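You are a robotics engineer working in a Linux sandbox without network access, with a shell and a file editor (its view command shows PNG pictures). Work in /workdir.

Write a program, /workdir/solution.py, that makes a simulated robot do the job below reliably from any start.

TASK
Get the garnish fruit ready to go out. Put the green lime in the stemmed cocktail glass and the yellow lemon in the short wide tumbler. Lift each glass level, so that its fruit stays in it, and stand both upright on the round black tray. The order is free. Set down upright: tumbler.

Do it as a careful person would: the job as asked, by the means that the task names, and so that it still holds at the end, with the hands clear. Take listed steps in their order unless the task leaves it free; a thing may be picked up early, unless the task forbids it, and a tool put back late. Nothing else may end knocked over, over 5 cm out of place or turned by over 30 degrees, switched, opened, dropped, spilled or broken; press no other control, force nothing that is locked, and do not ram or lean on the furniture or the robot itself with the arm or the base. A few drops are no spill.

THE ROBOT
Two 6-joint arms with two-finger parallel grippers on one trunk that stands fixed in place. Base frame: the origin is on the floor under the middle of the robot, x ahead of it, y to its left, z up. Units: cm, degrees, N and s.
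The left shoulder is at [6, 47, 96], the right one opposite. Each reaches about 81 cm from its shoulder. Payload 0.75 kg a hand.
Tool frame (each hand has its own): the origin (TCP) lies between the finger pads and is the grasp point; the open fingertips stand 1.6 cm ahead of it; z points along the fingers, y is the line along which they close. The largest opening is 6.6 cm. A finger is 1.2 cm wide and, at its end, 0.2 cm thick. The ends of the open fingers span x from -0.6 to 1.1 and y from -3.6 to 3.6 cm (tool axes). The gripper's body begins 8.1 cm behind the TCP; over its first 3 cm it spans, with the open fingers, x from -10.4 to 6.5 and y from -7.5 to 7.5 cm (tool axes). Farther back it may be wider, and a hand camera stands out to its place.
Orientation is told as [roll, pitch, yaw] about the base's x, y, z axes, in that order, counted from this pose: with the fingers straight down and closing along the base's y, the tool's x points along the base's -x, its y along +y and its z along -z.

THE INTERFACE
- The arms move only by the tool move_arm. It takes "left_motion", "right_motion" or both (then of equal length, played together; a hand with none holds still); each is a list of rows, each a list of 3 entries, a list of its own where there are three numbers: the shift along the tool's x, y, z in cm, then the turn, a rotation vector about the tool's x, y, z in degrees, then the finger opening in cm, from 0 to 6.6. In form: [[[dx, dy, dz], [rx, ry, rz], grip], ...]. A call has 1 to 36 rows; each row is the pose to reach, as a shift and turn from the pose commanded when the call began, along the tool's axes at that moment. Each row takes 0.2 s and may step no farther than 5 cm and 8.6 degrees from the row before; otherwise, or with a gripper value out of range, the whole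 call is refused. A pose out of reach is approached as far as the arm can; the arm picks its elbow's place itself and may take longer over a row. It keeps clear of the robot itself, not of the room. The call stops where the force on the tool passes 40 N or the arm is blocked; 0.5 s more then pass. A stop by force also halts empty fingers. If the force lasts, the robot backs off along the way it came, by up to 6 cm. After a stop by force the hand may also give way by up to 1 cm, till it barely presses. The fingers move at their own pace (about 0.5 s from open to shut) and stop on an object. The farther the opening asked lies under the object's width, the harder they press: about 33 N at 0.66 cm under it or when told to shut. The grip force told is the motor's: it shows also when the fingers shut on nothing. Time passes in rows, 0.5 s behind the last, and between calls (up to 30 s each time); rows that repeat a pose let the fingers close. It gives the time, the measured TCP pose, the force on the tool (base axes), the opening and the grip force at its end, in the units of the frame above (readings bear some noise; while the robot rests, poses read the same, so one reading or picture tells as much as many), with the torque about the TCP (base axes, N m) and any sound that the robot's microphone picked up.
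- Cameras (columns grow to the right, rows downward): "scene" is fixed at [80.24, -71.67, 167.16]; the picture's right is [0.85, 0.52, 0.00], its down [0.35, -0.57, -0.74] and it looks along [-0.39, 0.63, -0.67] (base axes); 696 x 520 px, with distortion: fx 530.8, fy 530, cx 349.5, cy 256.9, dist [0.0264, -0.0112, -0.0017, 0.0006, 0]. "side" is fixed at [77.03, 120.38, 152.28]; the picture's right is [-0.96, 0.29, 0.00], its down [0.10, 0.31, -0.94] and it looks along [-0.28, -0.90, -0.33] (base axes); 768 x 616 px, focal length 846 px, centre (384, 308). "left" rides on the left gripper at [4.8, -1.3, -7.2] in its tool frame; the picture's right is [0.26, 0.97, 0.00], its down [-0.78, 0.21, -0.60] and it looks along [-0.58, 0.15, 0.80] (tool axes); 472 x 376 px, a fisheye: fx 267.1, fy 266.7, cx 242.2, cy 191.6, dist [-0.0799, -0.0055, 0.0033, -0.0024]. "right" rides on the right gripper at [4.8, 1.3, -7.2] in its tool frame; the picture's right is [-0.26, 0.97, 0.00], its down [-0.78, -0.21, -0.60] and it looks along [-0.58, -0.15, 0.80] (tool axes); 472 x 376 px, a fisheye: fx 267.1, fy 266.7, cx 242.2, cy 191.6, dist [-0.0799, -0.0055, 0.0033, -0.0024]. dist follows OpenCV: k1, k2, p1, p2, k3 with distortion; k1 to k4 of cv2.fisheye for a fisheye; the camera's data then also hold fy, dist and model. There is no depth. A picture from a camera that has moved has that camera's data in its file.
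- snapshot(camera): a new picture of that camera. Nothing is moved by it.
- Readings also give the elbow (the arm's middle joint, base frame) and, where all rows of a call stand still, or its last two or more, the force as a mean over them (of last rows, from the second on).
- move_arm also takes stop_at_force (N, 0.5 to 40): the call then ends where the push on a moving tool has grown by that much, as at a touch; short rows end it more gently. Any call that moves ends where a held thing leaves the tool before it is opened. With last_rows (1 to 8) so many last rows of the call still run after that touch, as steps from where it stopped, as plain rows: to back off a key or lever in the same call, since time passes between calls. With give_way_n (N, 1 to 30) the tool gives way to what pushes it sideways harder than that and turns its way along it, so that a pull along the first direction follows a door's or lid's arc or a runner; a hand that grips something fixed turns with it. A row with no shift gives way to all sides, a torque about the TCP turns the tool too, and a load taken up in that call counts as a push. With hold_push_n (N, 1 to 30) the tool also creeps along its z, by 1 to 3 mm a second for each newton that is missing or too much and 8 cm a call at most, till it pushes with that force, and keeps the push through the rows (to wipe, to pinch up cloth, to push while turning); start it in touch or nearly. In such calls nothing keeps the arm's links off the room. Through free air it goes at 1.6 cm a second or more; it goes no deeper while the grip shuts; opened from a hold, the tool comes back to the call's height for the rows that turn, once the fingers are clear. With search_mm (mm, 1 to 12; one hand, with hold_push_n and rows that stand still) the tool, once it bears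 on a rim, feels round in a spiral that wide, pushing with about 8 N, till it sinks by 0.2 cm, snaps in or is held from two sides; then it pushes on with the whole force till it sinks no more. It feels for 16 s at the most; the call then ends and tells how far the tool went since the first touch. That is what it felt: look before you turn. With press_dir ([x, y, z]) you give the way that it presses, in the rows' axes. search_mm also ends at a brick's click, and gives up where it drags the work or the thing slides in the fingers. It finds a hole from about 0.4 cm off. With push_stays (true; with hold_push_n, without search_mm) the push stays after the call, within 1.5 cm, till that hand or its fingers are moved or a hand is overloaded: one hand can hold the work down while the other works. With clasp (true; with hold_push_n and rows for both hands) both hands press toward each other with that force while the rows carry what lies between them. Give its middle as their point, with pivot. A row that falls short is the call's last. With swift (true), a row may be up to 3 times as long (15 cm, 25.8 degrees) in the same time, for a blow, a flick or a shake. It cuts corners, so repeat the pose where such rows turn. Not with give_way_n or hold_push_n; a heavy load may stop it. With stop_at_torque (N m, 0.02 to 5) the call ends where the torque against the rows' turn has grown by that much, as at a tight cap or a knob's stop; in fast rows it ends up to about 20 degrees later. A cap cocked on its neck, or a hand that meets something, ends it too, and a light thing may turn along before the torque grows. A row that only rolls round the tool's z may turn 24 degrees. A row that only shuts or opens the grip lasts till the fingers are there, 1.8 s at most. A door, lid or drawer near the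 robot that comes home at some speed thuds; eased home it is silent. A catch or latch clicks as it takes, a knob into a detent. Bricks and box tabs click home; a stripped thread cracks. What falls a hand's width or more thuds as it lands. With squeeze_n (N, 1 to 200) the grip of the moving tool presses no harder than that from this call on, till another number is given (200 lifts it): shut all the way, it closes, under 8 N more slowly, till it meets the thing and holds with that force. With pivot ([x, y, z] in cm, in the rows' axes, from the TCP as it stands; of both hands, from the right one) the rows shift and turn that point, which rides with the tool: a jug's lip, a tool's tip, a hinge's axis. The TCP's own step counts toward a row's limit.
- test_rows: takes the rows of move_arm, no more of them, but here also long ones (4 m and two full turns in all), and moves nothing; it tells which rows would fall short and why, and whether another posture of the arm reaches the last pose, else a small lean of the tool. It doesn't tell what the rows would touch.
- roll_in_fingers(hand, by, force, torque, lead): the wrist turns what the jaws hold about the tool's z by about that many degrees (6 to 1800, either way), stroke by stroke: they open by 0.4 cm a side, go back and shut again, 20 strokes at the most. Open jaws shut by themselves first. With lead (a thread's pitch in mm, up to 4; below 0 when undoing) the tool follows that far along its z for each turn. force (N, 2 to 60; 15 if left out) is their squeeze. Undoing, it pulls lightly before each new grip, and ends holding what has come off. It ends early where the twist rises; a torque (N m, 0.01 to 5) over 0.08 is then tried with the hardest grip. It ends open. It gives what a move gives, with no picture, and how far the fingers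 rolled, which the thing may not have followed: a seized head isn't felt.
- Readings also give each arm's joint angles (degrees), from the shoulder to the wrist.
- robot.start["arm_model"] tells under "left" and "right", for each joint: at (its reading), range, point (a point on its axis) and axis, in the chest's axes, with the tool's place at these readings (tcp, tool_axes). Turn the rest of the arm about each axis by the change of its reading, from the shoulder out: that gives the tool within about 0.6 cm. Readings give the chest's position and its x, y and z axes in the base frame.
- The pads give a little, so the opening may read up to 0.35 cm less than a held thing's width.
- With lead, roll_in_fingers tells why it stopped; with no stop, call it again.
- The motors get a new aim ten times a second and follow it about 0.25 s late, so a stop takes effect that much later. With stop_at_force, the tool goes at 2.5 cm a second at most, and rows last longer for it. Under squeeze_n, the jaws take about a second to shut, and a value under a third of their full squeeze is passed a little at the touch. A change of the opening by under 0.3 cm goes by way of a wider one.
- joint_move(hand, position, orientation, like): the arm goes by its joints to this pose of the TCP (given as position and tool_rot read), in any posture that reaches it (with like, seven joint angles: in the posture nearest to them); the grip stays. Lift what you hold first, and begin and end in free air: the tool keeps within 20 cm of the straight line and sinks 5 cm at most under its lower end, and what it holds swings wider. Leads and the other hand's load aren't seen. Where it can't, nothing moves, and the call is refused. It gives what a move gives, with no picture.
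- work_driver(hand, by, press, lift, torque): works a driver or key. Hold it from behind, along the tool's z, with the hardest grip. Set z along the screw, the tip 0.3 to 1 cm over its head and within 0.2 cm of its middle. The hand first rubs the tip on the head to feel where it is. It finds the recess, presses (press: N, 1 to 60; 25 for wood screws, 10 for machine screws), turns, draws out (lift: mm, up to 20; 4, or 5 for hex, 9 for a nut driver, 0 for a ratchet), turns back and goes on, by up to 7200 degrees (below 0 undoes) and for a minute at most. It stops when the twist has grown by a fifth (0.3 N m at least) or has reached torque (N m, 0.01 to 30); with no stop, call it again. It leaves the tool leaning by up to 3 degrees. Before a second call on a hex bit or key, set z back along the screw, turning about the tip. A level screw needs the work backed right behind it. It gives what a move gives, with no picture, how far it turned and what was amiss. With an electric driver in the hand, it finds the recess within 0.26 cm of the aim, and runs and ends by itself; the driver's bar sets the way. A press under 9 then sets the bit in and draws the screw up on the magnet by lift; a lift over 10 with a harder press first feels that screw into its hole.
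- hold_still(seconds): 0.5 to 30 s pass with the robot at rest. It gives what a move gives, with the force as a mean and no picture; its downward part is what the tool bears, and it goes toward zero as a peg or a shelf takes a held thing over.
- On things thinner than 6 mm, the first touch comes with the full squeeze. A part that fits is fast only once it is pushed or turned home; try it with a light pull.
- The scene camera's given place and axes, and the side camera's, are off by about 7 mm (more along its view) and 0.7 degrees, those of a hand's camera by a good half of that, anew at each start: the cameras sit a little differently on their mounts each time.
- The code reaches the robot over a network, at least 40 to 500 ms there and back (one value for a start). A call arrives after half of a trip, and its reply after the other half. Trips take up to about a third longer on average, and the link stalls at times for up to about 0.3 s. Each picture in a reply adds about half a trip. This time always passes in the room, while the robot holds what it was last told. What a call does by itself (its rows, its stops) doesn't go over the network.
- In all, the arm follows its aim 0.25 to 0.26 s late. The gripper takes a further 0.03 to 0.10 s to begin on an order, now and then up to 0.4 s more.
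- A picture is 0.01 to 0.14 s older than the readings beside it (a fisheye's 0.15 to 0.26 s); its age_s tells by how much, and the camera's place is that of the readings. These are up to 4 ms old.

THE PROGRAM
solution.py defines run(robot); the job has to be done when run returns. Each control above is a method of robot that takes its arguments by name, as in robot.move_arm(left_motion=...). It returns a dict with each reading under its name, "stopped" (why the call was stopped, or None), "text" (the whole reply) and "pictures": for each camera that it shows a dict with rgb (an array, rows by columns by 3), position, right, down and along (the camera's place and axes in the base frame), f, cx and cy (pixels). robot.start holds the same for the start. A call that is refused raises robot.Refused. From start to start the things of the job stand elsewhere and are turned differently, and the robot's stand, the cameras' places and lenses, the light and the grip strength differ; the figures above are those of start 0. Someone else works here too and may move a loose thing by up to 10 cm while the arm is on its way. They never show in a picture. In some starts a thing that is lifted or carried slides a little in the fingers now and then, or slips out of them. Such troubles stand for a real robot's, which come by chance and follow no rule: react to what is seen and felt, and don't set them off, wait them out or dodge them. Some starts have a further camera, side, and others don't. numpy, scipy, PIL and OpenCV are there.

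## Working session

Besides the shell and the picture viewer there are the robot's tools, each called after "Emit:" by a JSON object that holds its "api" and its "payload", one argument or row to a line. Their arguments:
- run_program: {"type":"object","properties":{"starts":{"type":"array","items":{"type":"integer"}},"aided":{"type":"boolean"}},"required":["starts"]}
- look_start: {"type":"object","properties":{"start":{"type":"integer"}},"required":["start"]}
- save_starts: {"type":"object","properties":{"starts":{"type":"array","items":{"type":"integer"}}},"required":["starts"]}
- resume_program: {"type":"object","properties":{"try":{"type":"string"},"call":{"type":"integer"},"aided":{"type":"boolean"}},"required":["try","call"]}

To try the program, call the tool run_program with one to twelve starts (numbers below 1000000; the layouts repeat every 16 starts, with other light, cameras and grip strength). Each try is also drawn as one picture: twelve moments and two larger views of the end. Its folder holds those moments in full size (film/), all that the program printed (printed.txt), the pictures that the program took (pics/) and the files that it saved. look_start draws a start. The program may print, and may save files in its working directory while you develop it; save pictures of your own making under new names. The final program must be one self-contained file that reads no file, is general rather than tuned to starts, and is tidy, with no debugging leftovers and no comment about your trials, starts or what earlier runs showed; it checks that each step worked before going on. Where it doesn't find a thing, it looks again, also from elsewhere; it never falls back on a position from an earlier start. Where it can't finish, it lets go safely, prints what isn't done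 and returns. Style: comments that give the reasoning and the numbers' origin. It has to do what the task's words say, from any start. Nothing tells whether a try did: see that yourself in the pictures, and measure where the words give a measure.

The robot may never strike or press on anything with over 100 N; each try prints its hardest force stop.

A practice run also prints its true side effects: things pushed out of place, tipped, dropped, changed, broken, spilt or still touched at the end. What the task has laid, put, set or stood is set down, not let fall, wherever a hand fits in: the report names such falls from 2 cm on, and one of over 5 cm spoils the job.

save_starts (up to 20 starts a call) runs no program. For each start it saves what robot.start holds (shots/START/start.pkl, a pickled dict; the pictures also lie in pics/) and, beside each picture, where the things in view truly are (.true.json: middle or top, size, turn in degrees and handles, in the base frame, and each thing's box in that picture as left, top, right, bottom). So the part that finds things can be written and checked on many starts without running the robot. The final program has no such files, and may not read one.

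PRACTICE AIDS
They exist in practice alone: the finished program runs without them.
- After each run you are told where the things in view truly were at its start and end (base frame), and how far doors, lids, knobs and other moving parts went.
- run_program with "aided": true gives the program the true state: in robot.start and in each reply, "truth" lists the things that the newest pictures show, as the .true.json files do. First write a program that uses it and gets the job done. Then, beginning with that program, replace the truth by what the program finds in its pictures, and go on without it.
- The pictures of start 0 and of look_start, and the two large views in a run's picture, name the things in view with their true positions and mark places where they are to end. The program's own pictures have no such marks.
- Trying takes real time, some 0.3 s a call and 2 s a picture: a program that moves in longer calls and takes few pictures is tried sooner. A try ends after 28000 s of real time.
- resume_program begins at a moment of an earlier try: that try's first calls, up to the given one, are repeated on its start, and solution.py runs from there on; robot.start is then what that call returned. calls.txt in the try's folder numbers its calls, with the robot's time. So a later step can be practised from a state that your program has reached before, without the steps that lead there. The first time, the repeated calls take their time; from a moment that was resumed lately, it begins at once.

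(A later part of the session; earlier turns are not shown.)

```bash
cd /workdir && cat src/p4_job.py
```

```text
# ---------------------------------------------------------------------------- the bar

WORK_RADIUS = 52.0  # the job's things stand this near the tray; farther off are the bar's own
REACH = 75.0  # from the shoulder, as seen from above
ELBOW_ROOM = 15.0  # half the gripper's width and a glass's radius, with 2 cm to spare
TRAY_SCATTER = 0.7  # two sightings of a tray that has not moved differ by less


def fit_offsets(hands, views, tray):
    """The tray's place and each hand's joint offsets that fit all views of the tray at once."""
    def unpack(state):
        middle = tray + [2 * state[0], 2 * state[1], 0]  # the scene camera is good to some 2 cm
        offsets = dict(zip(hands, state[2:12].reshape(2, 5) * JOINT_SPREAD))
        # What the offsets leave over, anew in each view: a shift and a turn.
        slacks = state[12:].reshape(-1, 6) * [0.3, 0.3, 0.3, 0.4, 0.4, 0.4]
        return middle, offsets, slacks

    def errors(state):
        middle, offsets, slacks = unpack(state)
        parts = [state]
        for (hand, joints, picture, rays), slack in zip(views, slacks):
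            eye, axes = picture.turned(turn_of(misalignment(joints, offsets[hand])) + slack[3:])
            misfit = tray_misfit(picture, rays, eye + slack[:3] - middle, axes)
            parts.append(0.5 * misfit)  # neighbouring points err alike, so each counts for less
        return np.concatenate(parts)

    return unpack(least_squares(errors, np.zeros(12 + 6 * len(views)), max_nfev=30).x)[:2]


class Bar:
    """The hands, the fixed cameras and what is known of the things on the counter."""

    def __init__(self, robot):
        self.robot = robot
        self.hands = [Hand(robot, side) for side in ("left", "right")]
        self.cameras = [name for name in ("scene", "side") if name in robot.start["pictures"]]
        self.shifts = dict.fromkeys(self.cameras, 0.0)  # make up for the cameras' mounts
        self.tray = None
        self.places = {}  # where each glass was last seen

    def overview(self, camera="scene"):
        picture = Picture(self.robot.snapshot(camera=camera)["pictures"][camera])
        picture.eye = picture.pivot = picture.eye + self.shifts[camera]
        return picture

    def sight_tray(self, near, radius):
        """The tray's place, from the first fixed camera that shows it."""
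        for _ in range(2):
            for camera in self.cameras:
                with suppress(Setback):
                    return find_tray(self.overview(camera), near, radius)
            self.clear_hands()  # an arm may be in the way
        raise Setback("the tray is not to be seen")

    def calibrate(self):
        """Look at the level tray in three wrist postures a hand, to learn how the hands point."""
        self.clear_hands()
        seen = self.sight_tray(np.array([50, 0, COUNTER]), 30)  # all that both arms reach
        views = []
        for hand in self.hands:
            towards = direction(hand.bearing(seen))
            beside = [min(seen[0], 42), seen[1] + 28 * hand.outward]
            for point in (at_height(hand.shoulder + 32 * towards, COUNTER + 29),
                          at_height(beside, COUNTER + 23), hand.home.point):
                tilt = np.degrees(np.arctan2(apart(seen, point), point[2] - COUNTER)) - 20
                hand.travel(Pose(point, tool_axes(heading(seen - point), tilt)))
                picture = hand.look()
                views.append((hand, hand.joints, picture, trace_tray(picture, seen)))
        if apart(self.sight_tray(seen, FARTHEST_MOVE), seen) > TRAY_SCATTER:
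            raise Setback("the tray moved meanwhile")
        self.tray, offsets = fit_offsets(self.hands, views, seen)
        for hand in self.hands:
            hand.offsets = offsets[hand]
        for camera in self.cameras:
            with suppress(Setback):
                self.shifts[camera] = self.tray - find_tray(self.overview(camera), self.tray, 5)
        return True

    def clear_hands(self):
        """Take the empty hands back to where they began."""
        for hand in self.hands:
            if not hand.holding and np.linalg.norm(hand.pose.point - hand.home.point) > 3:
                hand.travel(hand.home)
        return True

    def follow_tray(self):
        """See whether the tray has moved; what stands on it has gone along."""
        shift = self.sight_tray(self.tray, FARTHEST_MOVE) - self.tray
        if apart(shift, 0) > TRAY_SCATTER:
            for glass, place in self.places.items():
                self.places[glass] = place + shift * self.on_tray(place)
            self.tray = self.tray + shift

    def on_tray(self, place):
        return apart(place, self.tray) < TRAY_RADIUS - 4.5  # a whole foot within the rim

    def ground(self, place):
        return at_height(place, COUNTER + TRAY_FLOOR * self.on_tray(place))

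    def obstacles(self, but=None):
        """The counter, the tray's rim and the glasses, as upright cylinders."""
        cylinders = [(0, 0, 1000, 0, COUNTER)]
        cylinders += [(x, y, 0.4, 0, z)
                      for x, y, z in self.tray + circle(TRAY_RADIUS - 0.3, TRAY_HEIGHT, 90)]
        for glass, (x, y, z) in self.places.items():
            if glass is not but:
                cylinders += [(x, y, r, z + bottom, z + top) for r, bottom, top in glass.solid]
        return np.array(cylinders, float)

    def spot_for(self, hand, glass):
        """A place well inside the tray's rim, near this hand and apart from the other glass."""
        spots = self.tray + circle(8.5, TRAY_FLOOR, 72)  # 5 cm between the foot and the rim
        cost = apart(spots, hand.shoulder) - 0.5 * hand.outward * spots[:, 1]
        for other, place in self.places.items():
            if other is not glass:
                cost += 20 * np.maximum(0, ELBOW_ROOM - apart(spots, place))
        return spots[cost.argmin()]


# ---------------------------------------------------------------------------- the job

FRUIT_SQUEEZE = 15  # N: over ten times a fruit's weight, and too little to bruise it
FULL_SQUEEZE = 200  # lifts the limit: a glass hangs to one side of the pinch and twists it
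FRUIT_AHEAD = 0.2  # of the TCP: so far behind the fingertips, a fruit can slide and stay held
BITE = 4.2  # this much of the fingers' length goes past a glass's rim to pinch it
LEG = 5.0  # a glass is carried this far between looks

# Where a thing is put in a hand camera's view (tool axes): the fingers leave the top free.
AHEAD = np.array([-0.2, 0.05, 0.98])
BESIDE_FRUIT = np.array([-0.1, 0.53, 0.84])


class Serving:
    """One fruit, its glass and the hand that is nearest to them.

    A subclass names fruit and glass, and gives:
    grip_behind: how far behind its middle the fruit is gripped.
    pick_tilts: the tilts of the fingers for that, the best first.
    release: between which heights of its middle the fruit is let go in the glass.
    slide_in, let_go: the openings that there is room for beside the fruit, astride the wall.
    slant(axes): how ill a turn of the hand suits putting the fruit in, in degrees.
    """

    def __init__(self, bar):
        self.bar = bar
        self.hand = None
        self.lying = None  # the last sighting of the fruit outside the glass
        self.held = None  # the same in the fingers, in the tool frame
        self.filled = self.done = False
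        self.side = 1  # which wall is pinched: 1 for the one away from the robot's middle
        self.bite = BITE

    def advance(self):
        """Look, and do the next step that is missing; tells whether none was."""
        if self.hand is None:
            place = self.find_fruit().middle
            self.hand = min(self.bar.hands, key=lambda hand: apart(hand.shoulder, place))
        self.bar.follow_tray()
        self.hand.opening = WIDE_OPEN
        picture, foot = self.find_glass(self.full_view)
        self.filled = bool(self.fruit.shows_at(picture, foot + self.glass.seat * UP))
        if self.filled and self.bar.on_tray(foot):
            return True
        if not self.filled:
            try:
                self.fill()
                return False
            except NoWay:  # if the fruit has rolled against the glass, the glass goes first
                if self.bar.on_tray(foot) or apart(self.lying.middle, foot) > ELBOW_ROOM:
                    raise
        self.serve()
        return False

    def still_stands(self):
        """Whether the scene camera shows peel where the fruit was left, on the tray."""
        self.bar.follow_tray()
        picture = self.bar.overview()
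        seat = self.bar.places[self.glass] + circle(0.7, self.glass.seat, 8)
        return sample(picture.coloured().astype(np.float32), *picture.project(seat).T).min() > 0.5

    # ------------------------------------------------------------------------ looking

    def viewpoint(self, hand, target, sight, lowest=COUNTER):
        """A pose, no lower than lowest, that has the target at sight from the hand's camera."""
        options = []
        for tilt in range(-10, 61, 5):
            pose = hand.facing(target, tool_axes(hand.bearing(target), tilt), sight)
            rise = max(0, lowest - pose.point[2])
            options.append((abs(tilt - 25) / 20 + rise / 2, shifted(pose, rise * UP)))
        return hand.choose(options, lambda pose: [pose], self.bar.obstacles())

    def full_view(self, foot):
        """A pose from which the empty hand sees the whole glass."""
        return self.viewpoint(self.hand, foot + self.glass.height / 2 * UP, 25 * AHEAD)

    def sight_glass(self, picture, expected):
        """The glass's foot as the hand's picture shows it, or None."""
        def favour(places):  # small beside a true match of 0.3 to 0.8: it only tips the balance
            evidence = 0.08 * (apart(places, expected) < 2)
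            if self.filled:
                evidence += 0.1 * self.fruit.shows_at(picture, places + self.glass.seat * UP)
            return evidence

        match, foot = self.glass.locate(picture, self.bar.ground(expected), favour)
        if match < self.glass.least_match:
            return None
        self.bar.places[self.glass] = self.bar.ground(foot)
        return foot

    def likely_places(self):
        """Where the glass was last seen, then where the scene camera shows something like it."""
        last = self.bar.places.get(self.glass)
        if last is not None:
            yield last
        places = grid(self.bar.tray, WORK_RADIUS, 0.5).reshape(-1, 1, 3)
        places = places[(apart(places, self.bar.tray) < WORK_RADIUS)
                        & (apart(places, self.hand.shoulder) < REACH)
                        & (places[..., 0] > self.bar.tray[0] - 30)][:, None]  # on the counter
        matches = self.glass.matches(self.bar.overview(), places)
        if last is not None:
            matches += 0.3 * (apart(places, last) < FARTHEST_MOVE) - (apart(places, last) < 3)
        for _ in range(6):
            guess = places[matches.argmax(), 0]
            yield self.bar.ground(guess)
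            matches[apart(places, guess) < 7] = -1

    def find_glass(self, viewing):
        """Take close looks from viewing(place) till one shows the glass where it is aimed."""
        for guess in self.likely_places():
            for _ in range(3):
                self.hand.travel(viewing(guess), STEADY if self.hand.holding else BRISK)
                picture = self.hand.look()
                foot = self.sight_glass(picture, guess)
                if foot is None:
                    break
                if apart(foot, guess) < 2.5:
                    return picture, foot
                guess = self.bar.ground(foot)
        raise Setback(f"the {self.glass.name} is not to be seen")

    def seems_moved(self, foot):
        """Whether the scene camera shows the glass elsewhere than at this place."""
        places = grid(self.bar.ground(foot), FARTHEST_MOVE, 0.5)
        matches = self.glass.matches(self.bar.overview(), places)
        here = apart(places, foot) < 2.5
        return matches[~here].max() > max(0.22, matches[here].max())  # chance edges give up to 0.2

    def close_in(self, viewing, hovering):
        """Find the glass, come down just over its rim and see that it is still there.

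        From that near the hand may see too little of it; then the scene camera is asked.
        Gives the last picture and the foot's place.
        """
        for again in range(3):
            before = self.bar.places[self.glass]
            picture, foot = self.find_glass(viewing)
            stayed = apart(foot, before) < 1.5
            if stayed:  # two sightings are better than one
                foot = (foot + before) / 2
            pose = hovering(picture, foot)
            if self.hand.height < pose.point[2] + 1:
                self.hand.move(shifted(self.hand.pose, (pose.point[2] + 3 - self.hand.height) * UP))
            self.hand.move(shifted(pose, 3 * UP))
            self.hand.move(pose, GENTLE, within=0.3)
            picture = self.hand.look()
            seen = self.sight_glass(picture, foot)
            if seen is not None and apart(seen, foot) < 1.5:
                return picture, (seen + foot) / 2
            if again and stayed or seen is None and not self.seems_moved(foot):
                return picture, foot
            self.bar.places[self.glass] = self.bar.ground(foot)  # the better view is to decide
        raise Setback(f"the {self.glass.name} does not stand still")

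    def fruit_views(self):
        """Pictures that may show the fruit, the ones that cost least first."""
        hands = [self.hand] if self.hand else self.bar.hands
        if self.hand:
            yield self.hand.look()
            yield self.bar.overview()
        self.bar.clear_hands()
        yield from map(self.bar.overview, self.bar.cameras)
        for hand in hands:
            for x, y in ((-8, 28), (10, 28), (2, 44), (24, 30), (0, 8)):  # cover the hand's side
                target = self.bar.tray + [x, y * hand.outward, 0]
                hand.travel(self.viewpoint(hand, target, 34 * AHEAD))
                yield hand.look()
            self.bar.clear_hands()

    def find_fruit(self):
        for picture in self.fruit_views():
            for seen in self.fruit.lying(picture):
                # Farther out are other yellow and green things: only a close fit counts there.
                if apart(seen.middle, self.bar.tray) < WORK_RADIUS or seen.misfit < 0.05:
                    middle = self.bar.ground(seen.middle) + self.fruit.radius * UP
                    self.lying = seen._replace(middle=middle)
                    return self.lying
        raise Setback(f"the {self.fruit.name} is not to be seen")

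    # ------------------------------------------------------------------------ the fruit

    def fruit_grasp(self, yaw, tilt, lean):
        """Fingers across the fruit, tilted along its axis, which points roughly towards yaw."""
        yaw += wrap(2 * (heading(self.lying.axis) - yaw)) / 2
        axes = turn(lean * direction(yaw)) @ tool_axes(yaw, tilt)
        point = self.lying.middle + self.grip_behind * direction(yaw)
        return backed(Pose(point, axes), FRUIT_AHEAD)

    def reach_fruit(self, wary):
        """Close in by stages, looking at each; tells whether all stayed as it was.

        wary: whether the scene camera is asked about the glass, which may get in the hand's way.
        """
        def poses_for(way):
            grasp = self.fruit_grasp(*way)
            return ([backed(grasp, distance) for distance in (0, 3.5, 7, 14)]
                    + [shifted(grasp, rise * UP) for rise in (4, 8)])

        hand, planned = self.hand, self.lying
        options = [(abs(tilt - self.pick_tilts[0]) / 10 + abs(lean) / 8,
                    (heading(planned.axis) + flip, tilt, lean))
                   for flip, tilt, lean in product((0, 180), self.pick_tilts, range(-24, 25, 8))]
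        way = hand.choose(options, poses_for, self.bar.obstacles())
        hand.travel(backed(self.fruit_grasp(*way), 14))
        for distance in (7, 3.5, 0):
            aim, seen = hand.aim, self.find_fruit()
            if (hand.aim is not aim or apart(seen.middle, planned.middle) > 1.5
                    or abs(seen.axis @ planned.axis) < np.cos(np.radians(20))):
                return False
            if wary and self.seems_moved(self.bar.places[self.glass]):
                self.find_glass(self.full_view)
                return False
            hand.move(backed(self.fruit_grasp(*way), distance), within=0.25 + distance / 8)
        return True

    def check_hold(self, picture):
        """See how the fruit sits in the fingers now: it may have slid."""
        if self.hand.width < self.fruit.radius:
            raise Setback(f"the {self.fruit.name} has slipped out")
        point, axes = self.hand.pose
        middle, axis, _ = self.held
        seen = self.fruit.around(picture, point + axes @ middle, axes @ axis, 15)
        if seen:
            self.held = Sighting((seen.middle - point) @ axes, seen.axis @ axes, seen.misfit)

    def holding_over(self, foot, height):
        """The pose that holds the fruit's middle at that height over the glass's foot."""
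        def pose_for(axes, height):
            return Pose(foot + height * UP - axes @ self.held.middle, axes)

        options = []
        for swing, tilt in product(range(-30, 31, 10), range(15, 76, 3)):
            axes = tool_axes(self.hand.bearing(foot) + swing, tilt)
            change = np.linalg.norm(turn_of(axes.T @ self.hand.pose.axes))
            options.append((self.slant(axes) / 10 + abs(swing) / 60 + change / 50, axes))
        heights = (self.release[0], self.glass.height + self.fruit.half_length + 4)
        axes = self.hand.choose(options, lambda axes: [pose_for(axes, h) for h in heights],
                                self.bar.obstacles(but=self.glass))
        return pose_for(axes, height)

    def insert(self):
        """Lower the held fruit into the glass till it, or the fingers, come to rest."""
        hand, glass = self.hand, self.glass
        over = glass.height + self.fruit.half_length + 0.8  # its tip just clears the rim

        def viewing(foot):
            return self.viewpoint(hand, foot + glass.height / 2 * UP,
                                  (14 + glass.height) * BESIDE_FRUIT, foot[2] + over + 2)

        def hovering(picture, foot):
            self.check_hold(picture)
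            return self.holding_over(foot, over)

        pose = hovering(*self.close_in(viewing, hovering))
        hand.move(pose, GENTLE, within=0.25, sag=hand.sag)
        first, last = (pose.point[2] - over + height for height in self.release)
        hand.move(Pose(at_height(pose.point, first), pose.axes), GENTLE)
        hand.lower_to_touch(last)
        if hand.height > first + 1:
            raise Setback(f"the {self.fruit.name} does not go into the {glass.name}")
        hand.open(hand.width + 0.8)  # any wider and the fingers would push the glass
        self.filled = True
        hand.move(shifted(hand.pose, 7 * UP), GENTLE)

    def lay_back(self, grasp):
        """If the fruit is still in the fingers, lay it down where it was picked up."""
        if self.hand.holding:
            self.hand.travel(shifted(grasp, 1.5 * UP), STEADY)
            self.hand.lower_to_touch(grasp.point[2])
            self.hand.open(WIDE_OPEN)
        return True

    def fill(self):
        """Pick the fruit up and put it in the glass."""
        hand, fruit = self.hand, self.fruit
        if self.held:  # it has been handled since it was seen
            self.find_fruit()
        # The arm may hide the glass from the scene camera, so its alarms are not heeded for ever.
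        if not any(self.reach_fruit(wary=again < 3) for again in range(6)):
            raise Setback(f"the {fruit.name} does not lie still")
        grasp = hand.pose
        self.held = Sighting((self.lying.middle - grasp.point) @ grasp.axes * [1, 0, 1],
                             self.lying.axis @ grasp.axes, 0)  # the fingers centre it
        try:
            if not 1.5 * fruit.radius < hand.grip(FRUIT_SQUEEZE) < 2.4 * fruit.radius:
                hand.open(WIDE_OPEN)
                raise Setback(f"the fingers missed the {fruit.name}")
            self.insert()
        finally:
            persist(lambda: self.lay_back(grasp), 3)

    # ------------------------------------------------------------------------ the glass

    def wall_grasp(self, foot, way, depth=None):
        """The fingers astride the glass's wall, their tips so deep below the rim, or all the way.

        way: the hand's swing off the arm's line, its tilt, and the glass's side (1 is left).
        """
        (swing, tilt, side), (radius, lean) = way, self.glass.pinch
        edge = np.radians(tilt + 11)  # of the fingers' lower edge, as they taper
        deepest = self.bite * np.cos(edge)
        depth = deepest if depth is None else depth
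        yaw = self.hand.bearing(foot) + swing
        leaning = turn(-lean * deepest * side * direction(yaw))
        axes = leaning @ tool_axes(yaw, tilt)
        rim = foot + radius * direction(yaw + 90 * side) + self.glass.height * UP
        # The round wall jams between the flat fingers unless it touches the middle of their part
        # below the rim.  That goes from where the lower edge enters to the far end of the tip.
        forward = (depth * np.tan(edge) - 1.3 * np.cos(np.radians(tilt))) / 2
        corner = rim + forward * direction(yaw) - depth * leaning @ UP
        return Pose(corner - axes @ [0.9, 0, 1.4], axes)  # the tip's lower corner, in tool axes

    def way_for(self, foot):
        """The steepest way to pinch the glass that reaches both its place and the tray."""
        hand, spot = self.hand, self.bar.spot_for(self.hand, self.glass)
        options = [(abs(swing) / 30 + (tilt - 15) / 8 + 2 * (side != self.side * hand.outward),
                    (swing, tilt, side))
                   for swing, tilt, side in product((-30, 0, 30), range(15, 56, 4), (-1, 1))]
        return hand.choose(options, lambda way: [self.wall_grasp(place, way, depth)
                                                 for place in (foot, spot) for depth in (None, -4)],
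                           self.bar.obstacles(but=self.glass))

    def serve(self):
        """Pinch the glass's wall, carry it to the tray and let go."""
        hand, glass = self.hand, self.glass

        def viewing(foot):
            axes = self.wall_grasp(foot, self.way_for(foot)).axes
            return hand.facing(foot + 0.65 * glass.height * UP, axes, (10 + glass.height) * AHEAD)

        def hovering(_, foot):
            hand.opening = 2.4  # a centimetre to spare on either side of the wall
            return self.wall_grasp(foot, self.way_for(foot), depth=-1.3)

        _, foot = self.close_in(viewing, hovering)
        way = self.way_for(foot)
        grasp, clear = self.wall_grasp(foot, way), self.wall_grasp(foot, way, depth=-4)
        self.side = -self.side  # should this fail, the fruit may be leaning on that wall
        try:
            hand.move(self.wall_grasp(foot, way, depth=1), GENTLE, within=0.3)
            hand.open(self.slide_in)  # close along the wall, the inner finger slips past the fruit
            hand.move(grasp, GENTLE, sag=hand.sag)
            if hand.height > grasp.point[2] + 1:
                self.bite = max(0.85 * self.bite, 0.65 * BITE)  # less will have to do
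                raise Setback(f"the fingers do not get down the wall of the {glass.name}")
            if not 0.15 < hand.grip(FULL_SQUEEZE) < 1.4:  # on a curved wall they stop at about 0.5
                raise Setback(f"the fingers missed the wall of the {glass.name}")
            Load(self, way).deliver()
        finally:
            hand.open(self.let_go)
            hand.move(shifted(hand.pose, clear.point - grasp.point), GENTLE)


class Load:
    """A glass that has just been pinched, on its way to the tray."""

    def __init__(self, serving, way):
        self.serving, self.way = serving, way
        self.bar, self.hand, self.glass = serving.bar, serving.hand, serving.glass
        self.place = self.bar.places.pop(self.glass)
        point, axes = self.hand.pose
        self.seat = (self.place + self.glass.seat * UP - point) @ axes  # in the tool frame
        self.hang = self.first_hang = point[2] - self.place[2]  # of the foot below the TCP
        self.first_depth = self.fruit_depth() if serving.filled else None
        # The foot clears the tray's rim, or the fruit if that lies about, and has not far to fall.
        self.level = COUNTER + 1.5 + (TRAY_HEIGHT if serving.filled else 2 * serving.fruit.radius)

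    def fruit_depth(self):
        """How far the fruit lies below the hand's camera, or None.

        The glass distorts its size, so this goes by the slope of the line of sight.
        """
        point, axes = self.hand.pose
        picture, seat = self.hand.look(), point + axes @ self.seat
        seen = self.serving.fruit.around(picture, seat, UP, 40)
        if seen is None:
            return None
        sight = seen.middle - picture.eye
        return -sight[2] * apart(seat, picture.eye) / apart(sight, 0)

    def follow_slide(self):
        depth = self.fruit_depth()
        if None not in (depth, self.first_depth):
            self.hang = self.first_hang + np.clip(depth - self.first_depth, 0, BITE)

    def hold_over(self, place, height, speed=GENTLE, within=None):
        """Hold the glass level, with its foot at this height over the place."""
        point, axes = self.serving.wall_grasp(place, self.way)
        self.hand.move(Pose(at_height(point, height + self.hang), axes), speed, within,
                       sag=max(0, self.hand.sag))
        self.place = place
        if not self.hand.holding:
            raise Setback(f"the {self.glass.name} has slipped out")

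    def stand_down(self):
        ground = self.bar.ground(self.place)[2]
        self.hold_over(self.place, ground + 1)
        self.hand.lower_to_touch(ground + self.first_hang - 1.5)

    def cross(self):
        """Go by short legs, as the glass may slide down and the tray may be moved."""
        for _ in range(20):
            if self.hand.height - self.hang < self.level - 0.6:
                self.hold_over(self.place, self.level, within=0.5)
            else:
                self.bar.follow_tray()
                rest = self.bar.spot_for(self.hand, self.glass) - self.place
                if apart(rest, 0) < 1.5:
                    return
                leg = rest / np.ceil(apart(rest, 0) / LEG)
                self.hold_over(self.place + leg, self.level, STEADY)
            self.follow_slide()
        raise Setback(f"the {self.glass.name} does not get to the tray")

    def deliver(self):
        """Stand the glass on the tray; failing that, back where it was."""
        origin = self.place
        try:
            for _ in range(3):
                self.cross()
                self.stand_down()
                self.bar.follow_tray()
                if self.bar.on_tray(self.place):
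                    return
            raise Setback("the tray does not stand still")
        except Setback:
            if self.hand.holding:
                with suppress(Setback):
                    for place in (self.place, origin):
                        self.hold_over(place, self.level + 0.5, STEADY, within=0.6)
                self.stand_down()
            raise
        finally:
            self.bar.places[self.glass] = self.bar.ground(self.place)


class LemonInTumbler(Serving):
    fruit, glass = LEMON, TUMBLER
    # Gripped at a slant, camera uppermost, the lemon stands on end once the hand tilts forward.
    # Held behind its middle, it is half inside or more when the fingers meet the rim.
    grip_behind, pick_tilts = 0.9, (-40, -45, -35, -50, -30, -25, -20)
    release = (TUMBLER.height + 0.8, 6.0)
    slide_in, let_go = 1.0, 1.2

    def slant(self, axes):
        """By how much the lemon is off the vertical."""
        return np.degrees(np.arccos(min(1, abs(axes[2] @ self.held.axis))))


class LimeInCocktailGlass(Serving):
    fruit, glass = LIME, COCKTAIL_GLASS
    grip_behind, pick_tilts = 0.0, (0, 15, -15, 30, -30)
    release = (COCKTAIL_GLASS.seat + 1.6, COCKTAIL_GLASS.seat + 0.4)
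    slide_in, let_go = 1.4, 1.8

    def slant(self, axes):
        """By how much the fingers are off the vertical: the steeper, the deeper they fit in."""
        return np.degrees(np.arccos(-axes[2, 2]))


def run(robot):
    bar = Bar(robot)
    # The tall glass goes last: it tips more easily, and no hand has to work beside it then.
    servings = [LemonInTumbler(bar), LimeInCocktailGlass(bar)]
    if persist(bar.calibrate, 3):
        for serving in 2 * servings:  # the second round checks the first, and makes up for it
            if not (serving.done and persist(serving.still_stands, 1)):
                serving.done = persist(serving.advance, 7)
                persist(bar.clear_hands, 3)
    for serving in servings:
        verdict, stands = ("Done", "stands") if serving.done else ("Not done", "does not stand")
        print(f"{verdict}: the {serving.glass.name} {stands} on the tray "
              f"with the {serving.fruit.name} in it.")
```

```bash
cd /workdir && cat src/p1_head.py src/p2_vision.py src/p3_hand.py src/p4_job.py > /tmp/cur.py; diff old/final_v2.py /tmp/cur.py; cat src/p3_hand.py
```

```text
13a14
> import re
313c314
<     pinch: its wall's radius and outward lean where the fingers pinch it.
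---
>     pinch: the radius at which the fingers pass its rim, and their lean for each cm of depth.
412c413
<     solid=[(4.0, 0.0, 9.2)], pinch=(3.75, 3), seat=4.8, least_match=0.26)
---
>     solid=[(4.0, 0.0, 9.2)], pinch=(3.8, 0.9), seat=4.8, least_match=0.26)
420c421
<     pinch=(4.9, 11), seat=11.8, least_match=0.38)
---
>     pinch=(5.2, 4.6), seat=11.8, least_match=0.38)
427c428
< FARTHEST_SLIDE = 3.5  # what has slid farther has left the fingers
---
> FARTHEST_SLIDE = 4.8  # what has slid farther has left the fingers
800c801,802
<         if reply["stopped"] or "out of reach" in reply["text"]:
---
>         shortfalls = map(float, re.findall(r"short by ([\d.]+) cm", reply["text"]))
>         if reply["stopped"] or max(shortfalls, default=0) > 0.5:
994c996
< BITE = 2.7  # pinching a glass, the fingertips reach this far below its rim
---
> BITE = 4.2  # this much of the fingers' length goes past a glass's rim to pinch it
1009c1011
<     let_go: how wide the fingers have room to open on the filled glass's wall.
---
>     slide_in, let_go: the openings that there is room for beside the fruit, astride the wall.
1019a1022
>         self.bite = BITE
1281,1282c1284,1285
<     def wall_grasp(self, foot, way, out=0.0):
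<         """The glass's wall between the fingertips, or the hand drawn out along the wall.
---
>     def wall_grasp(self, foot, way, depth=None):
>         """The fingers astride the glass's wall, their tips so deep below the rim, or all the way.
1286a1290,1292
>         edge = np.radians(tilt + 11)  # of the fingers' lower edge, as they taper
>         deepest = self.bite * np.cos(edge)
>         depth = deepest if depth is None else depth
1288c1294
<         leaning = turn(-lean * side * direction(yaw))
---
>         leaning = turn(-lean * deepest * side * direction(yaw))
1290,1292c1296,1301
<         wall = foot + radius * direction(yaw + 90 * side) + (self.glass.height - BITE / 2) * UP
<         behind_tips = BITE / 2 / np.cos(np.radians(tilt))
<         return Pose(wall + axes @ [-0.4, 0, behind_tips - 1.6] + out * leaning @ UP, axes)
---
>         rim = foot + radius * direction(yaw + 90 * side) + self.glass.height * UP
>         # The round wall jams between the flat fingers unless it touches the middle of their part
>         # below the rim.  That goes from where the lower edge enters to the far end of the tip.
>         forward = (depth * np.tan(edge) - 1.3 * np.cos(np.radians(tilt))) / 2
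>         corner = rim + forward * direction(yaw) - depth * leaning @ UP
>         return Pose(corner - axes @ [0.9, 0, 1.4], axes)  # the tip's lower corner, in tool axes
1300,1301c1309,1310
<         return hand.choose(options, lambda way: [self.wall_grasp(place, way, out)
<                                                  for place in (foot, spot) for out in (0, 7)],
---
>         return hand.choose(options, lambda way: [self.wall_grasp(place, way, depth)
>                                                  for place in (foot, spot) for depth in (None, -4)],
1314c1323
<             return self.wall_grasp(foot, self.way_for(foot), BITE + 1.3)
---
>             return self.wall_grasp(foot, self.way_for(foot), depth=-1.3)
1318c1327
<         grasp = self.wall_grasp(foot, way)
---
>         grasp, clear = self.wall_grasp(foot, way), self.wall_grasp(foot, way, depth=-4)
1321,1322c1330,1331
<             hand.move(self.wall_grasp(foot, way, BITE - 1), GENTLE, within=0.3)
<             hand.open(1.0)  # close along the wall, the inner finger slips past the fruit
---
>             hand.move(self.wall_grasp(foot, way, depth=1), GENTLE, within=0.3)
>             hand.open(self.slide_in)  # close along the wall, the inner finger slips past the fruit
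1325c1334,1335
<                 raise Setback(f"the finger does not get past the {self.fruit.name}")
---
>                 self.bite = max(0.85 * self.bite, 0.65 * BITE)  # less will have to do
>                 raise Setback(f"the fingers do not get down the wall of the {glass.name}")
1331c1341
<             hand.move(shifted(hand.pose, self.wall_grasp(foot, way, 7).point - grasp.point), GENTLE)
---
>             hand.move(shifted(hand.pose, clear.point - grasp.point), GENTLE)
1423c1433
<     let_go = 1.2
---
>     slide_in, let_go = 1.0, 1.2
1434c1444
<     let_go = 1.8
---
>     slide_in, let_go = 1.4, 1.8

# ---------------------------------------------------------------------------- the arms

Pose = namedtuple("Pose", "point axes")

UPPER_ARM, FOREARM, WRIST_TO_TCP = 30.6, 30.0, 20.0  # between the axes of the arm's model
# How far the joints' readings may be off: yaw, forearm dip, forearm roll, bend, tool roll.
JOINT_SPREAD = np.array([1.0, 1.4, 3.0, 3.0, 3.0])
BRISK, STEADY, GENTLE = 11.0, 8.0, 4.0  # cm/s: empty, loaded, close to things
CLEAR_HEIGHT = COUNTER + 20.0  # fingers and a held fruit pass over the glasses here


def shifted(pose, shift):
    return Pose(pose.point + shift, pose.axes)


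def backed(pose, distance):
    return shifted(pose, -distance * pose.axes[:, 2])


def axes_from(joints):
    """The tool's axes at these five angles (shoulder and elbow count as one: the dip)."""
    yaw, dip, *wrist = joints
    forearm = turn(yaw * UP) @ turn([0, dip, 0])
    along, across, upwards = (forearm @ Rotation.from_euler("XYX", wrist, True).as_matrix()).T
    return np.c_[-upwards, across, along]


def misalignment(joints, offsets):
    """The turn about the TCP from the hand as read to the hand as it truly is."""
    return axes_from(joints + offsets) @ axes_from(joints).T


def both_fingers(points, opening):
    """Points given on one shut finger, on each of the two fingers at this opening."""
    return [(np.array(points) + [0, opening / 2, 0]) * [1, side, 1] for side in (-1, 1)]


# The gripper's shape in the tool frame, from its data sheet and its pictures.
FINGER_EDGES = [[(-0.17, 0, 1.1), (-1.98, 0.41, -4.56)], [(0.89, 0.17, 1.26), (1.77, 2.11, -3.16)],
                [(0.46, -0.03, 1.28), (-0.34, -0.05, 1.25)]]
FINGER_TIP = [(-0.5, 0, 1.55), (0.95, 0, 1.55), (0.95, 0.25, 1.55)]
FINGER_KNEE = [(-1.8, 0.3, -3.5), (1.9, 0.3, -3.5), (1.9, 2.4, -3.5), (-1.8, 2.4, -3.5)]
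FINGER_ROOT = [(3.3, 0.3, -4.9), (3.3, 3.2, -4.9), (3.5, 0.3, -6), (3.5, 3.6, -6),
               (-2.8, 0.4, -7), (-2.8, 4.2, -7), (2, 0.4, -7), (2, 4.2, -7)]
FINGER_BALLS = {(0.25, 0.2, 1): 0.6, (0.2, 0.6, -0.8): 1, (0, 1.2, -3): 1.7, (0.3, 1.8, -5.5): 2.6}
BODY_BALLS = {(0, -5.5, -8.3): 2.7, (0, -2, -8.3): 2.7, (0, 2, -8.3): 2.7, (0, 5.5, -8.3): 2.7,
              (-0.5, 0, -12): 3.6, (-0.5, 0, -16): 3.6, (0, 0, -20): 3.6, (-5, 0, -12.5): 1.8,
              (-8.7, 0, -11.7): 3.2, (5.4, -1.3, -7.9): 1.2, (5.4, 1.3, -7.9): 1.2}
WIDE_OPEN = 6.6


def clearance(pose, obstacles):
    """The least gap between the open gripper and upright cylinders (x, y, radius, bottom, top)."""
    middles = np.vstack([*both_fingers(list(FINGER_BALLS), WIDE_OPEN), list(BODY_BALLS)])
    radii = np.array(2 * list(FINGER_BALLS.values()) + list(BODY_BALLS.values()))
    middles = (pose.point + middles @ pose.axes.T)[:, None]
    beside = apart(middles[..., :2], obstacles[:, :2]) - obstacles[:, 2]
    beyond = np.maximum(obstacles[:, 3] - middles[..., 2], middles[..., 2] - obstacles[:, 4])
    return (np.hypot(np.maximum(beside, 0), np.maximum(beyond, 0)) - radii[:, None]).min()


def find_mount(picture, pose):
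    """How far a hand camera sits off its given place, from the open fingers' edges."""
    ends = np.vstack(both_fingers(FINGER_EDGES, WIDE_OPEN))
    points = pose.point + np.linspace(ends[:, 0], ends[:, 1], 17, axis=1) @ pose.axes.T
    # The step from black to white tells the fingers' outline from their inner edges.
    brightness = np.minimum(picture.colours().mean(axis=2), 0.5)
    outline = 4 * cv2.morphologyEx(brightness, cv2.MORPH_GRADIENT, np.ones((5, 5), np.uint8))

    def match(shifts, blur):
        pixels = picture.project(points - (shifts @ pose.axes.T)[:, None, None])
        u, v = ((pixels[:, :, 1:] + pixels[:, :, :-1]) / 2).reshape(len(shifts), -1, 2).T
        du, dv = np.diff(pixels, axis=2).reshape(len(shifts), -1, 2).T
        fits = agreement(sample(picture.edges(blur), u, v), du, dv)
        return np.average(fits + sample(blurred(outline, blur), u, v), 0, np.hypot(du, dv))

    best = np.zeros((1, 3))  # coarse to fine, over four times a mount's usual error
    for step, count, blur in ((0.15, 10, 4.0), (0.06, 2, 2.0), (0.025, 2, 1.0), (0.01, 2, 0.7)):
        steps = step * np.array(list(product(range(-count, count + 1), repeat=3)))
        shifts = (best[:, None] + steps).reshape(-1, 3)
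        best = shifts[np.argsort(-match(shifts, blur))[:12]]
    return best[0]


class Hand:
    """One arm.  Its poses are true ones: what the readings are off by is made up for here."""

    def __init__(self, robot, side):
        self.robot, self.side = robot, side
        self.outward = 1 if side == "left" else -1  # along the base's y
        self.shoulder = np.add(robot.start["chest position"],
                               robot.start["arm_model"][side]["point"][1])
        self.offsets = np.zeros(5)
        self.opening = WIDE_OPEN
        self._read(robot.start)
        self.aim = self.command = self.home = self.reading
        self.drag = np.zeros(2)  # which way friction acts in shoulder and elbow, from -1 to 1
        picture = Picture(robot.start["pictures"][side])
        self.mount = find_mount(picture, self.reading)
        self.eye = (picture.eye - self.reading.point) @ self.reading.axes + self.mount

    def _read(self, reply):
        turned = Rotation.from_euler("xyz", reply[f"{self.side}_tool_rot"], degrees=True)
        self.reading = Pose(np.array(reply[f"{self.side}_position"], float),
                            turned.as_matrix() @ FINGERS_DOWN)
        self.width = reply[f"{self.side}_width"]
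        yaw, shoulder, _, elbow, roll, bend, spin = reply[f"{self.side}_joint angles"]
        mirror = -self.outward  # the left arm counts its yaw and rolls the other way round
        self.joints = np.array(
            [mirror * yaw, shoulder + elbow - 90, mirror * roll, bend, mirror * spin])

    @property
    def pose(self):
        return Pose(self.reading.point, misalignment(self.joints, self.offsets) @ self.reading.axes)

    @property
    def height(self):
        return self.reading.point[2]

    @property
    def sag(self):
        return self.aim.point[2] - self.height

    @property
    def holding(self):
        return self.opening == 0 and self.width > 0.15  # the thinnest thing is a glass's wall

    def look(self):
        picture = Picture(self.robot.snapshot(camera=self.side)["pictures"][self.side])
        point, axes = self.pose
        picture.eye, picture.pivot = point + axes @ self.eye, point
        picture.axes = misalignment(self.joints, self.offsets) @ picture.axes
        for part in (FINGER_TIP + FINGER_KNEE, FINGER_KNEE + FINGER_ROOT):
            for corners in both_fingers(part, self.width):
                picture.hide(point + corners @ axes.T)
        return picture

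    def facing(self, target, axes, sight):
        """The pose with these axes that has the target at sight (tool axes) from the camera."""
        return Pose(target - axes @ (self.eye + np.multiply(sight, [1, self.outward, 1])), axes)

    def bearing(self, point):
        return heading(point - self.shoulder)

    # ------------------------------------------------------------------------ planning

    def _wrist(self, pose):
        return backed(pose, WRIST_TO_TCP).point - self.shoulder

    def _arm_angles(self, pose):
        """The upper arm's lean from the vertical and the elbow's bend."""
        wrist = self._wrist(pose)
        stretch = np.linalg.norm(wrist)
        at_shoulder, at_wrist = (
            np.arccos(np.clip((near ** 2 + stretch ** 2 - far ** 2) / (2 * near * stretch), -1, 1))
            for near, far in ((UPPER_ARM, FOREARM), (FOREARM, UPPER_ARM)))
        return np.degrees([np.arccos(wrist[2] / stretch) - at_shoulder, at_shoulder + at_wrist])

    def _joints_for(self, pose):
        wrist, dip = self._wrist(pose), self._arm_angles(pose).sum() - 90
        x, y, z = pose.axes.T
        in_forearm = (turn(heading(wrist) * UP) @ turn([0, dip, 0])).T @ np.c_[z, y, -x]
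        return np.r_[heading(wrist), dip, Rotation.from_matrix(in_forearm).as_euler("XYX", True)]

    def _as_read(self, pose):
        return Pose(pose.point, axes_from(self._joints_for(pose) - self.offsets))

    def strain(self, pose):
        """0 for an easy pose, 1 for one just short of the arm's limits or a straight wrist."""
        pose = self._as_read(pose)
        stretch = np.linalg.norm(self._wrist(pose))
        *_, roll, bend, spin = np.abs(self._joints_for(pose))
        ranges = ((stretch, 53, 59.5), (stretch, 24, 15), (roll, 130, 165), (bend, 25, 8),
                  (bend, 110, 123), (spin, 140, 171))
        return max(0, *((value - easy) / (limit - easy) for value, easy, limit in ranges))

    def choose(self, options, poses_for, obstacles):
        """The best of options (drawback, option) whose poses are in reach and clear of things."""
        best, least = None, np.inf
        for drawback, option in sorted(options, key=lambda entry: entry[0]):
            if drawback >= least:
                break
            poses = poses_for(option)
            strain = max(self.strain(pose) for pose in poses)
            gap = min(clearance(pose, obstacles) for pose in poses)
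            cost = drawback + 3 * strain ** 2 + max(0, 2.5 - gap) ** 2
            if strain < 0.9 and gap > 0.1 and cost < least:
                best, least = option, cost
        if best is None:
            raise NoWay(f"the {self.side} hand finds no way to get there")
        return best

    def _raised(self, pose):
        """The pose at the clear height or above, drawn in if the arm would be overstretched."""
        raised = shifted(pose, max(0, CLEAR_HEIGHT - pose.point[2]) * UP)
        while np.linalg.norm(self._wrist(raised)) > max(55, np.linalg.norm(self._wrist(pose))):
            raised = shifted(raised, -0.5 * direction(heading(self._wrist(pose))))
        return raised

    def _between(self, start, end, shares, by_joints):
        """Poses along an arc round the shoulder.

        The tool turns the shortest way, which keeps a glass level, or else as the joints do,
        which keeps a large turn within their ranges.
        """
        polar = np.array([[self.bearing(point), apart(point, self.shoulder), point[2]]
                          for point in (start.point, end.point)])
        joints = np.array([self._joints_for(start), self._joints_for(end)])
        shortest = turn_of(end.axes @ start.axes.T)
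        poses = []
        for share in shares:
            mix = np.array([1 - share, share])
            bearing, radius, z = mix @ polar
            axes = axes_from(mix @ joints) if by_joints else turn(share * shortest) @ start.axes
            poses.append(Pose(at_height(self.shoulder + radius * direction(bearing), z), axes))
        return poses

    # ------------------------------------------------------------------------ moving

    def _aim_at(self, aim):
        """Set the command ahead of the aim by as much as weight and friction hold the arm back.

        The angles are measured lags of the empty arm; the shoulder's grow with its reach.
        """
        lean, _ = angles = self._arm_angles(aim)
        turning = np.clip(6 * (angles - self._arm_angles(self.aim)), -1, 1)
        self.drag = np.clip(self.drag + turning, -1, 1)
        yaw, reach = heading(self._wrist(aim)), apart(self._wrist(aim), 0)
        leads = self.drag * [0.3 + 0.018 * reach, 0.4] + [0.8 - 0.042 * reach, 0]
        joints = (self.shoulder, self.shoulder + UPPER_ARM * direction(yaw, 90 - lean))
        point, axes = self.aim = aim
        for lead, joint in zip(leads, joints):
            swing = turn(lead * direction(yaw + 90))
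            point, axes = joint + swing @ (point - joint), swing @ axes
        self.command = Pose(point, axes)
        return self.command

    def _play(self, aims, **options):
        last_aim, origin = self.aim, self.command  # rows count from the last command
        rows = [[((point - origin.point) @ origin.axes).tolist(),
                 turn_of(origin.axes.T @ axes).tolist(), float(self.opening)]
                for point, axes in map(self._aim_at, aims)]
        try:
            reply = self.robot.move_arm(**{f"{self.side}_motion": rows}, **options)
        except self.robot.Refused as refusal:
            self.aim, self.command = last_aim, origin
            raise Setback(f"a move was refused: {refusal}") from refusal
        self._read(reply)
        if "left the tool" in (reply["stopped"] or ""):
            self.opening = np.clip(self.width, 0, WIDE_OPEN)  # the emptied fingers are halted
        shortfalls = map(float, re.findall(r"short by ([\d.]+) cm", reply["text"]))
        if reply["stopped"] or max(shortfalls, default=0) > 0.5:
            self.aim = self.command = self.reading  # the robot goes on from where the arm got to
            raise Setback(reply["stopped"] or f"the {self.side} arm fell short")

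    def _drive(self, aim, speed, by_joints=False):
        """Ease in and out: jerks shake a load and show as force on the soft joints."""
        path = self._between(self.aim, aim, np.linspace(0, 1, 11), by_joints)
        seconds = 10 * max(max(np.linalg.norm(b.point - a.point) / speed,
                               np.linalg.norm(turn_of(a.axes.T @ b.axes)) / 21)  # degrees/s
                           for a, b in zip(path, path[1:]))
        rows = 2 + int(seconds / 0.2)
        if rows > 34:  # too long for one call
            self._drive(path[5], speed, by_joints)
            self._drive(aim, speed, by_joints)
        else:
            shares = np.sin(np.arange(1, rows + 1) / rows * np.pi / 2) ** 2
            self._play(self._between(self.aim, aim, shares, by_joints))

    def move(self, pose, speed=STEADY, within=None, sag=0.0, by_joints=False):
        """Go to the pose, aiming higher by sag; correct till the hand is within so many cm."""
        if self.strain(pose) > 1.1:
            raise Setback(f"the {self.side} hand cannot reach that far")
        self._drive(shifted(self._as_read(pose), sag * UP), speed, by_joints)
        for _ in range(3):
            error = pose.point - self.pose.point
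            if within is None or np.abs(error).max() < within:
                break
            aim = shifted(self.aim, error)
            lag = aim.point - pose.point
            if apart(lag, 0) > 2 or not -2 < lag[2] < 3:  # more than friction and load explain
                raise Setback(f"the {self.side} hand is held up")
            self._drive(aim, GENTLE)

    def travel(self, pose, speed=BRISK):
        """Go to the pose over the top of the glasses, unless it is right at hand."""
        swing = np.linalg.norm(turn_of(pose.axes.T @ self.pose.axes))
        if apart(pose.point, self.pose.point) < 3 and swing < 20:
            self.move(pose)
            return
        if self.height < CLEAR_HEIGHT - 2.5:
            self.move(self._raised(self.pose), speed)
        self.move(self._raised(pose), speed, by_joints=True)
        if pose.point[2] < CLEAR_HEIGHT:
            self.move(pose)

    def lower_to_touch(self, lowest):
        """Step down till the hand no longer follows, or to lowest.

        The joints' friction hides a light touch from the force reading, but the arm is soft:
        two steps too deep press with some 4 N.
        """
        step, free_sag = 0.35 * UP, max(self.sag, -0.2)
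        while self.height > lowest:
            if self.sag < free_sag - 0.65:
                self._drive(shifted(self.aim, step), GENTLE)  # ease off again
                break
            self._drive(shifted(self.aim, -step), GENTLE)

    def open(self, width):
        self.opening = min(width, WIDE_OPEN)
        self._play([self.aim] * 3)

    def grip(self, force):
        """Shut the fingers with this force (N) at the most; gives the width they stop at."""
        self.opening = 0.0
        self._play([self.aim] * 5, squeeze_n=force)
        return self.width
```

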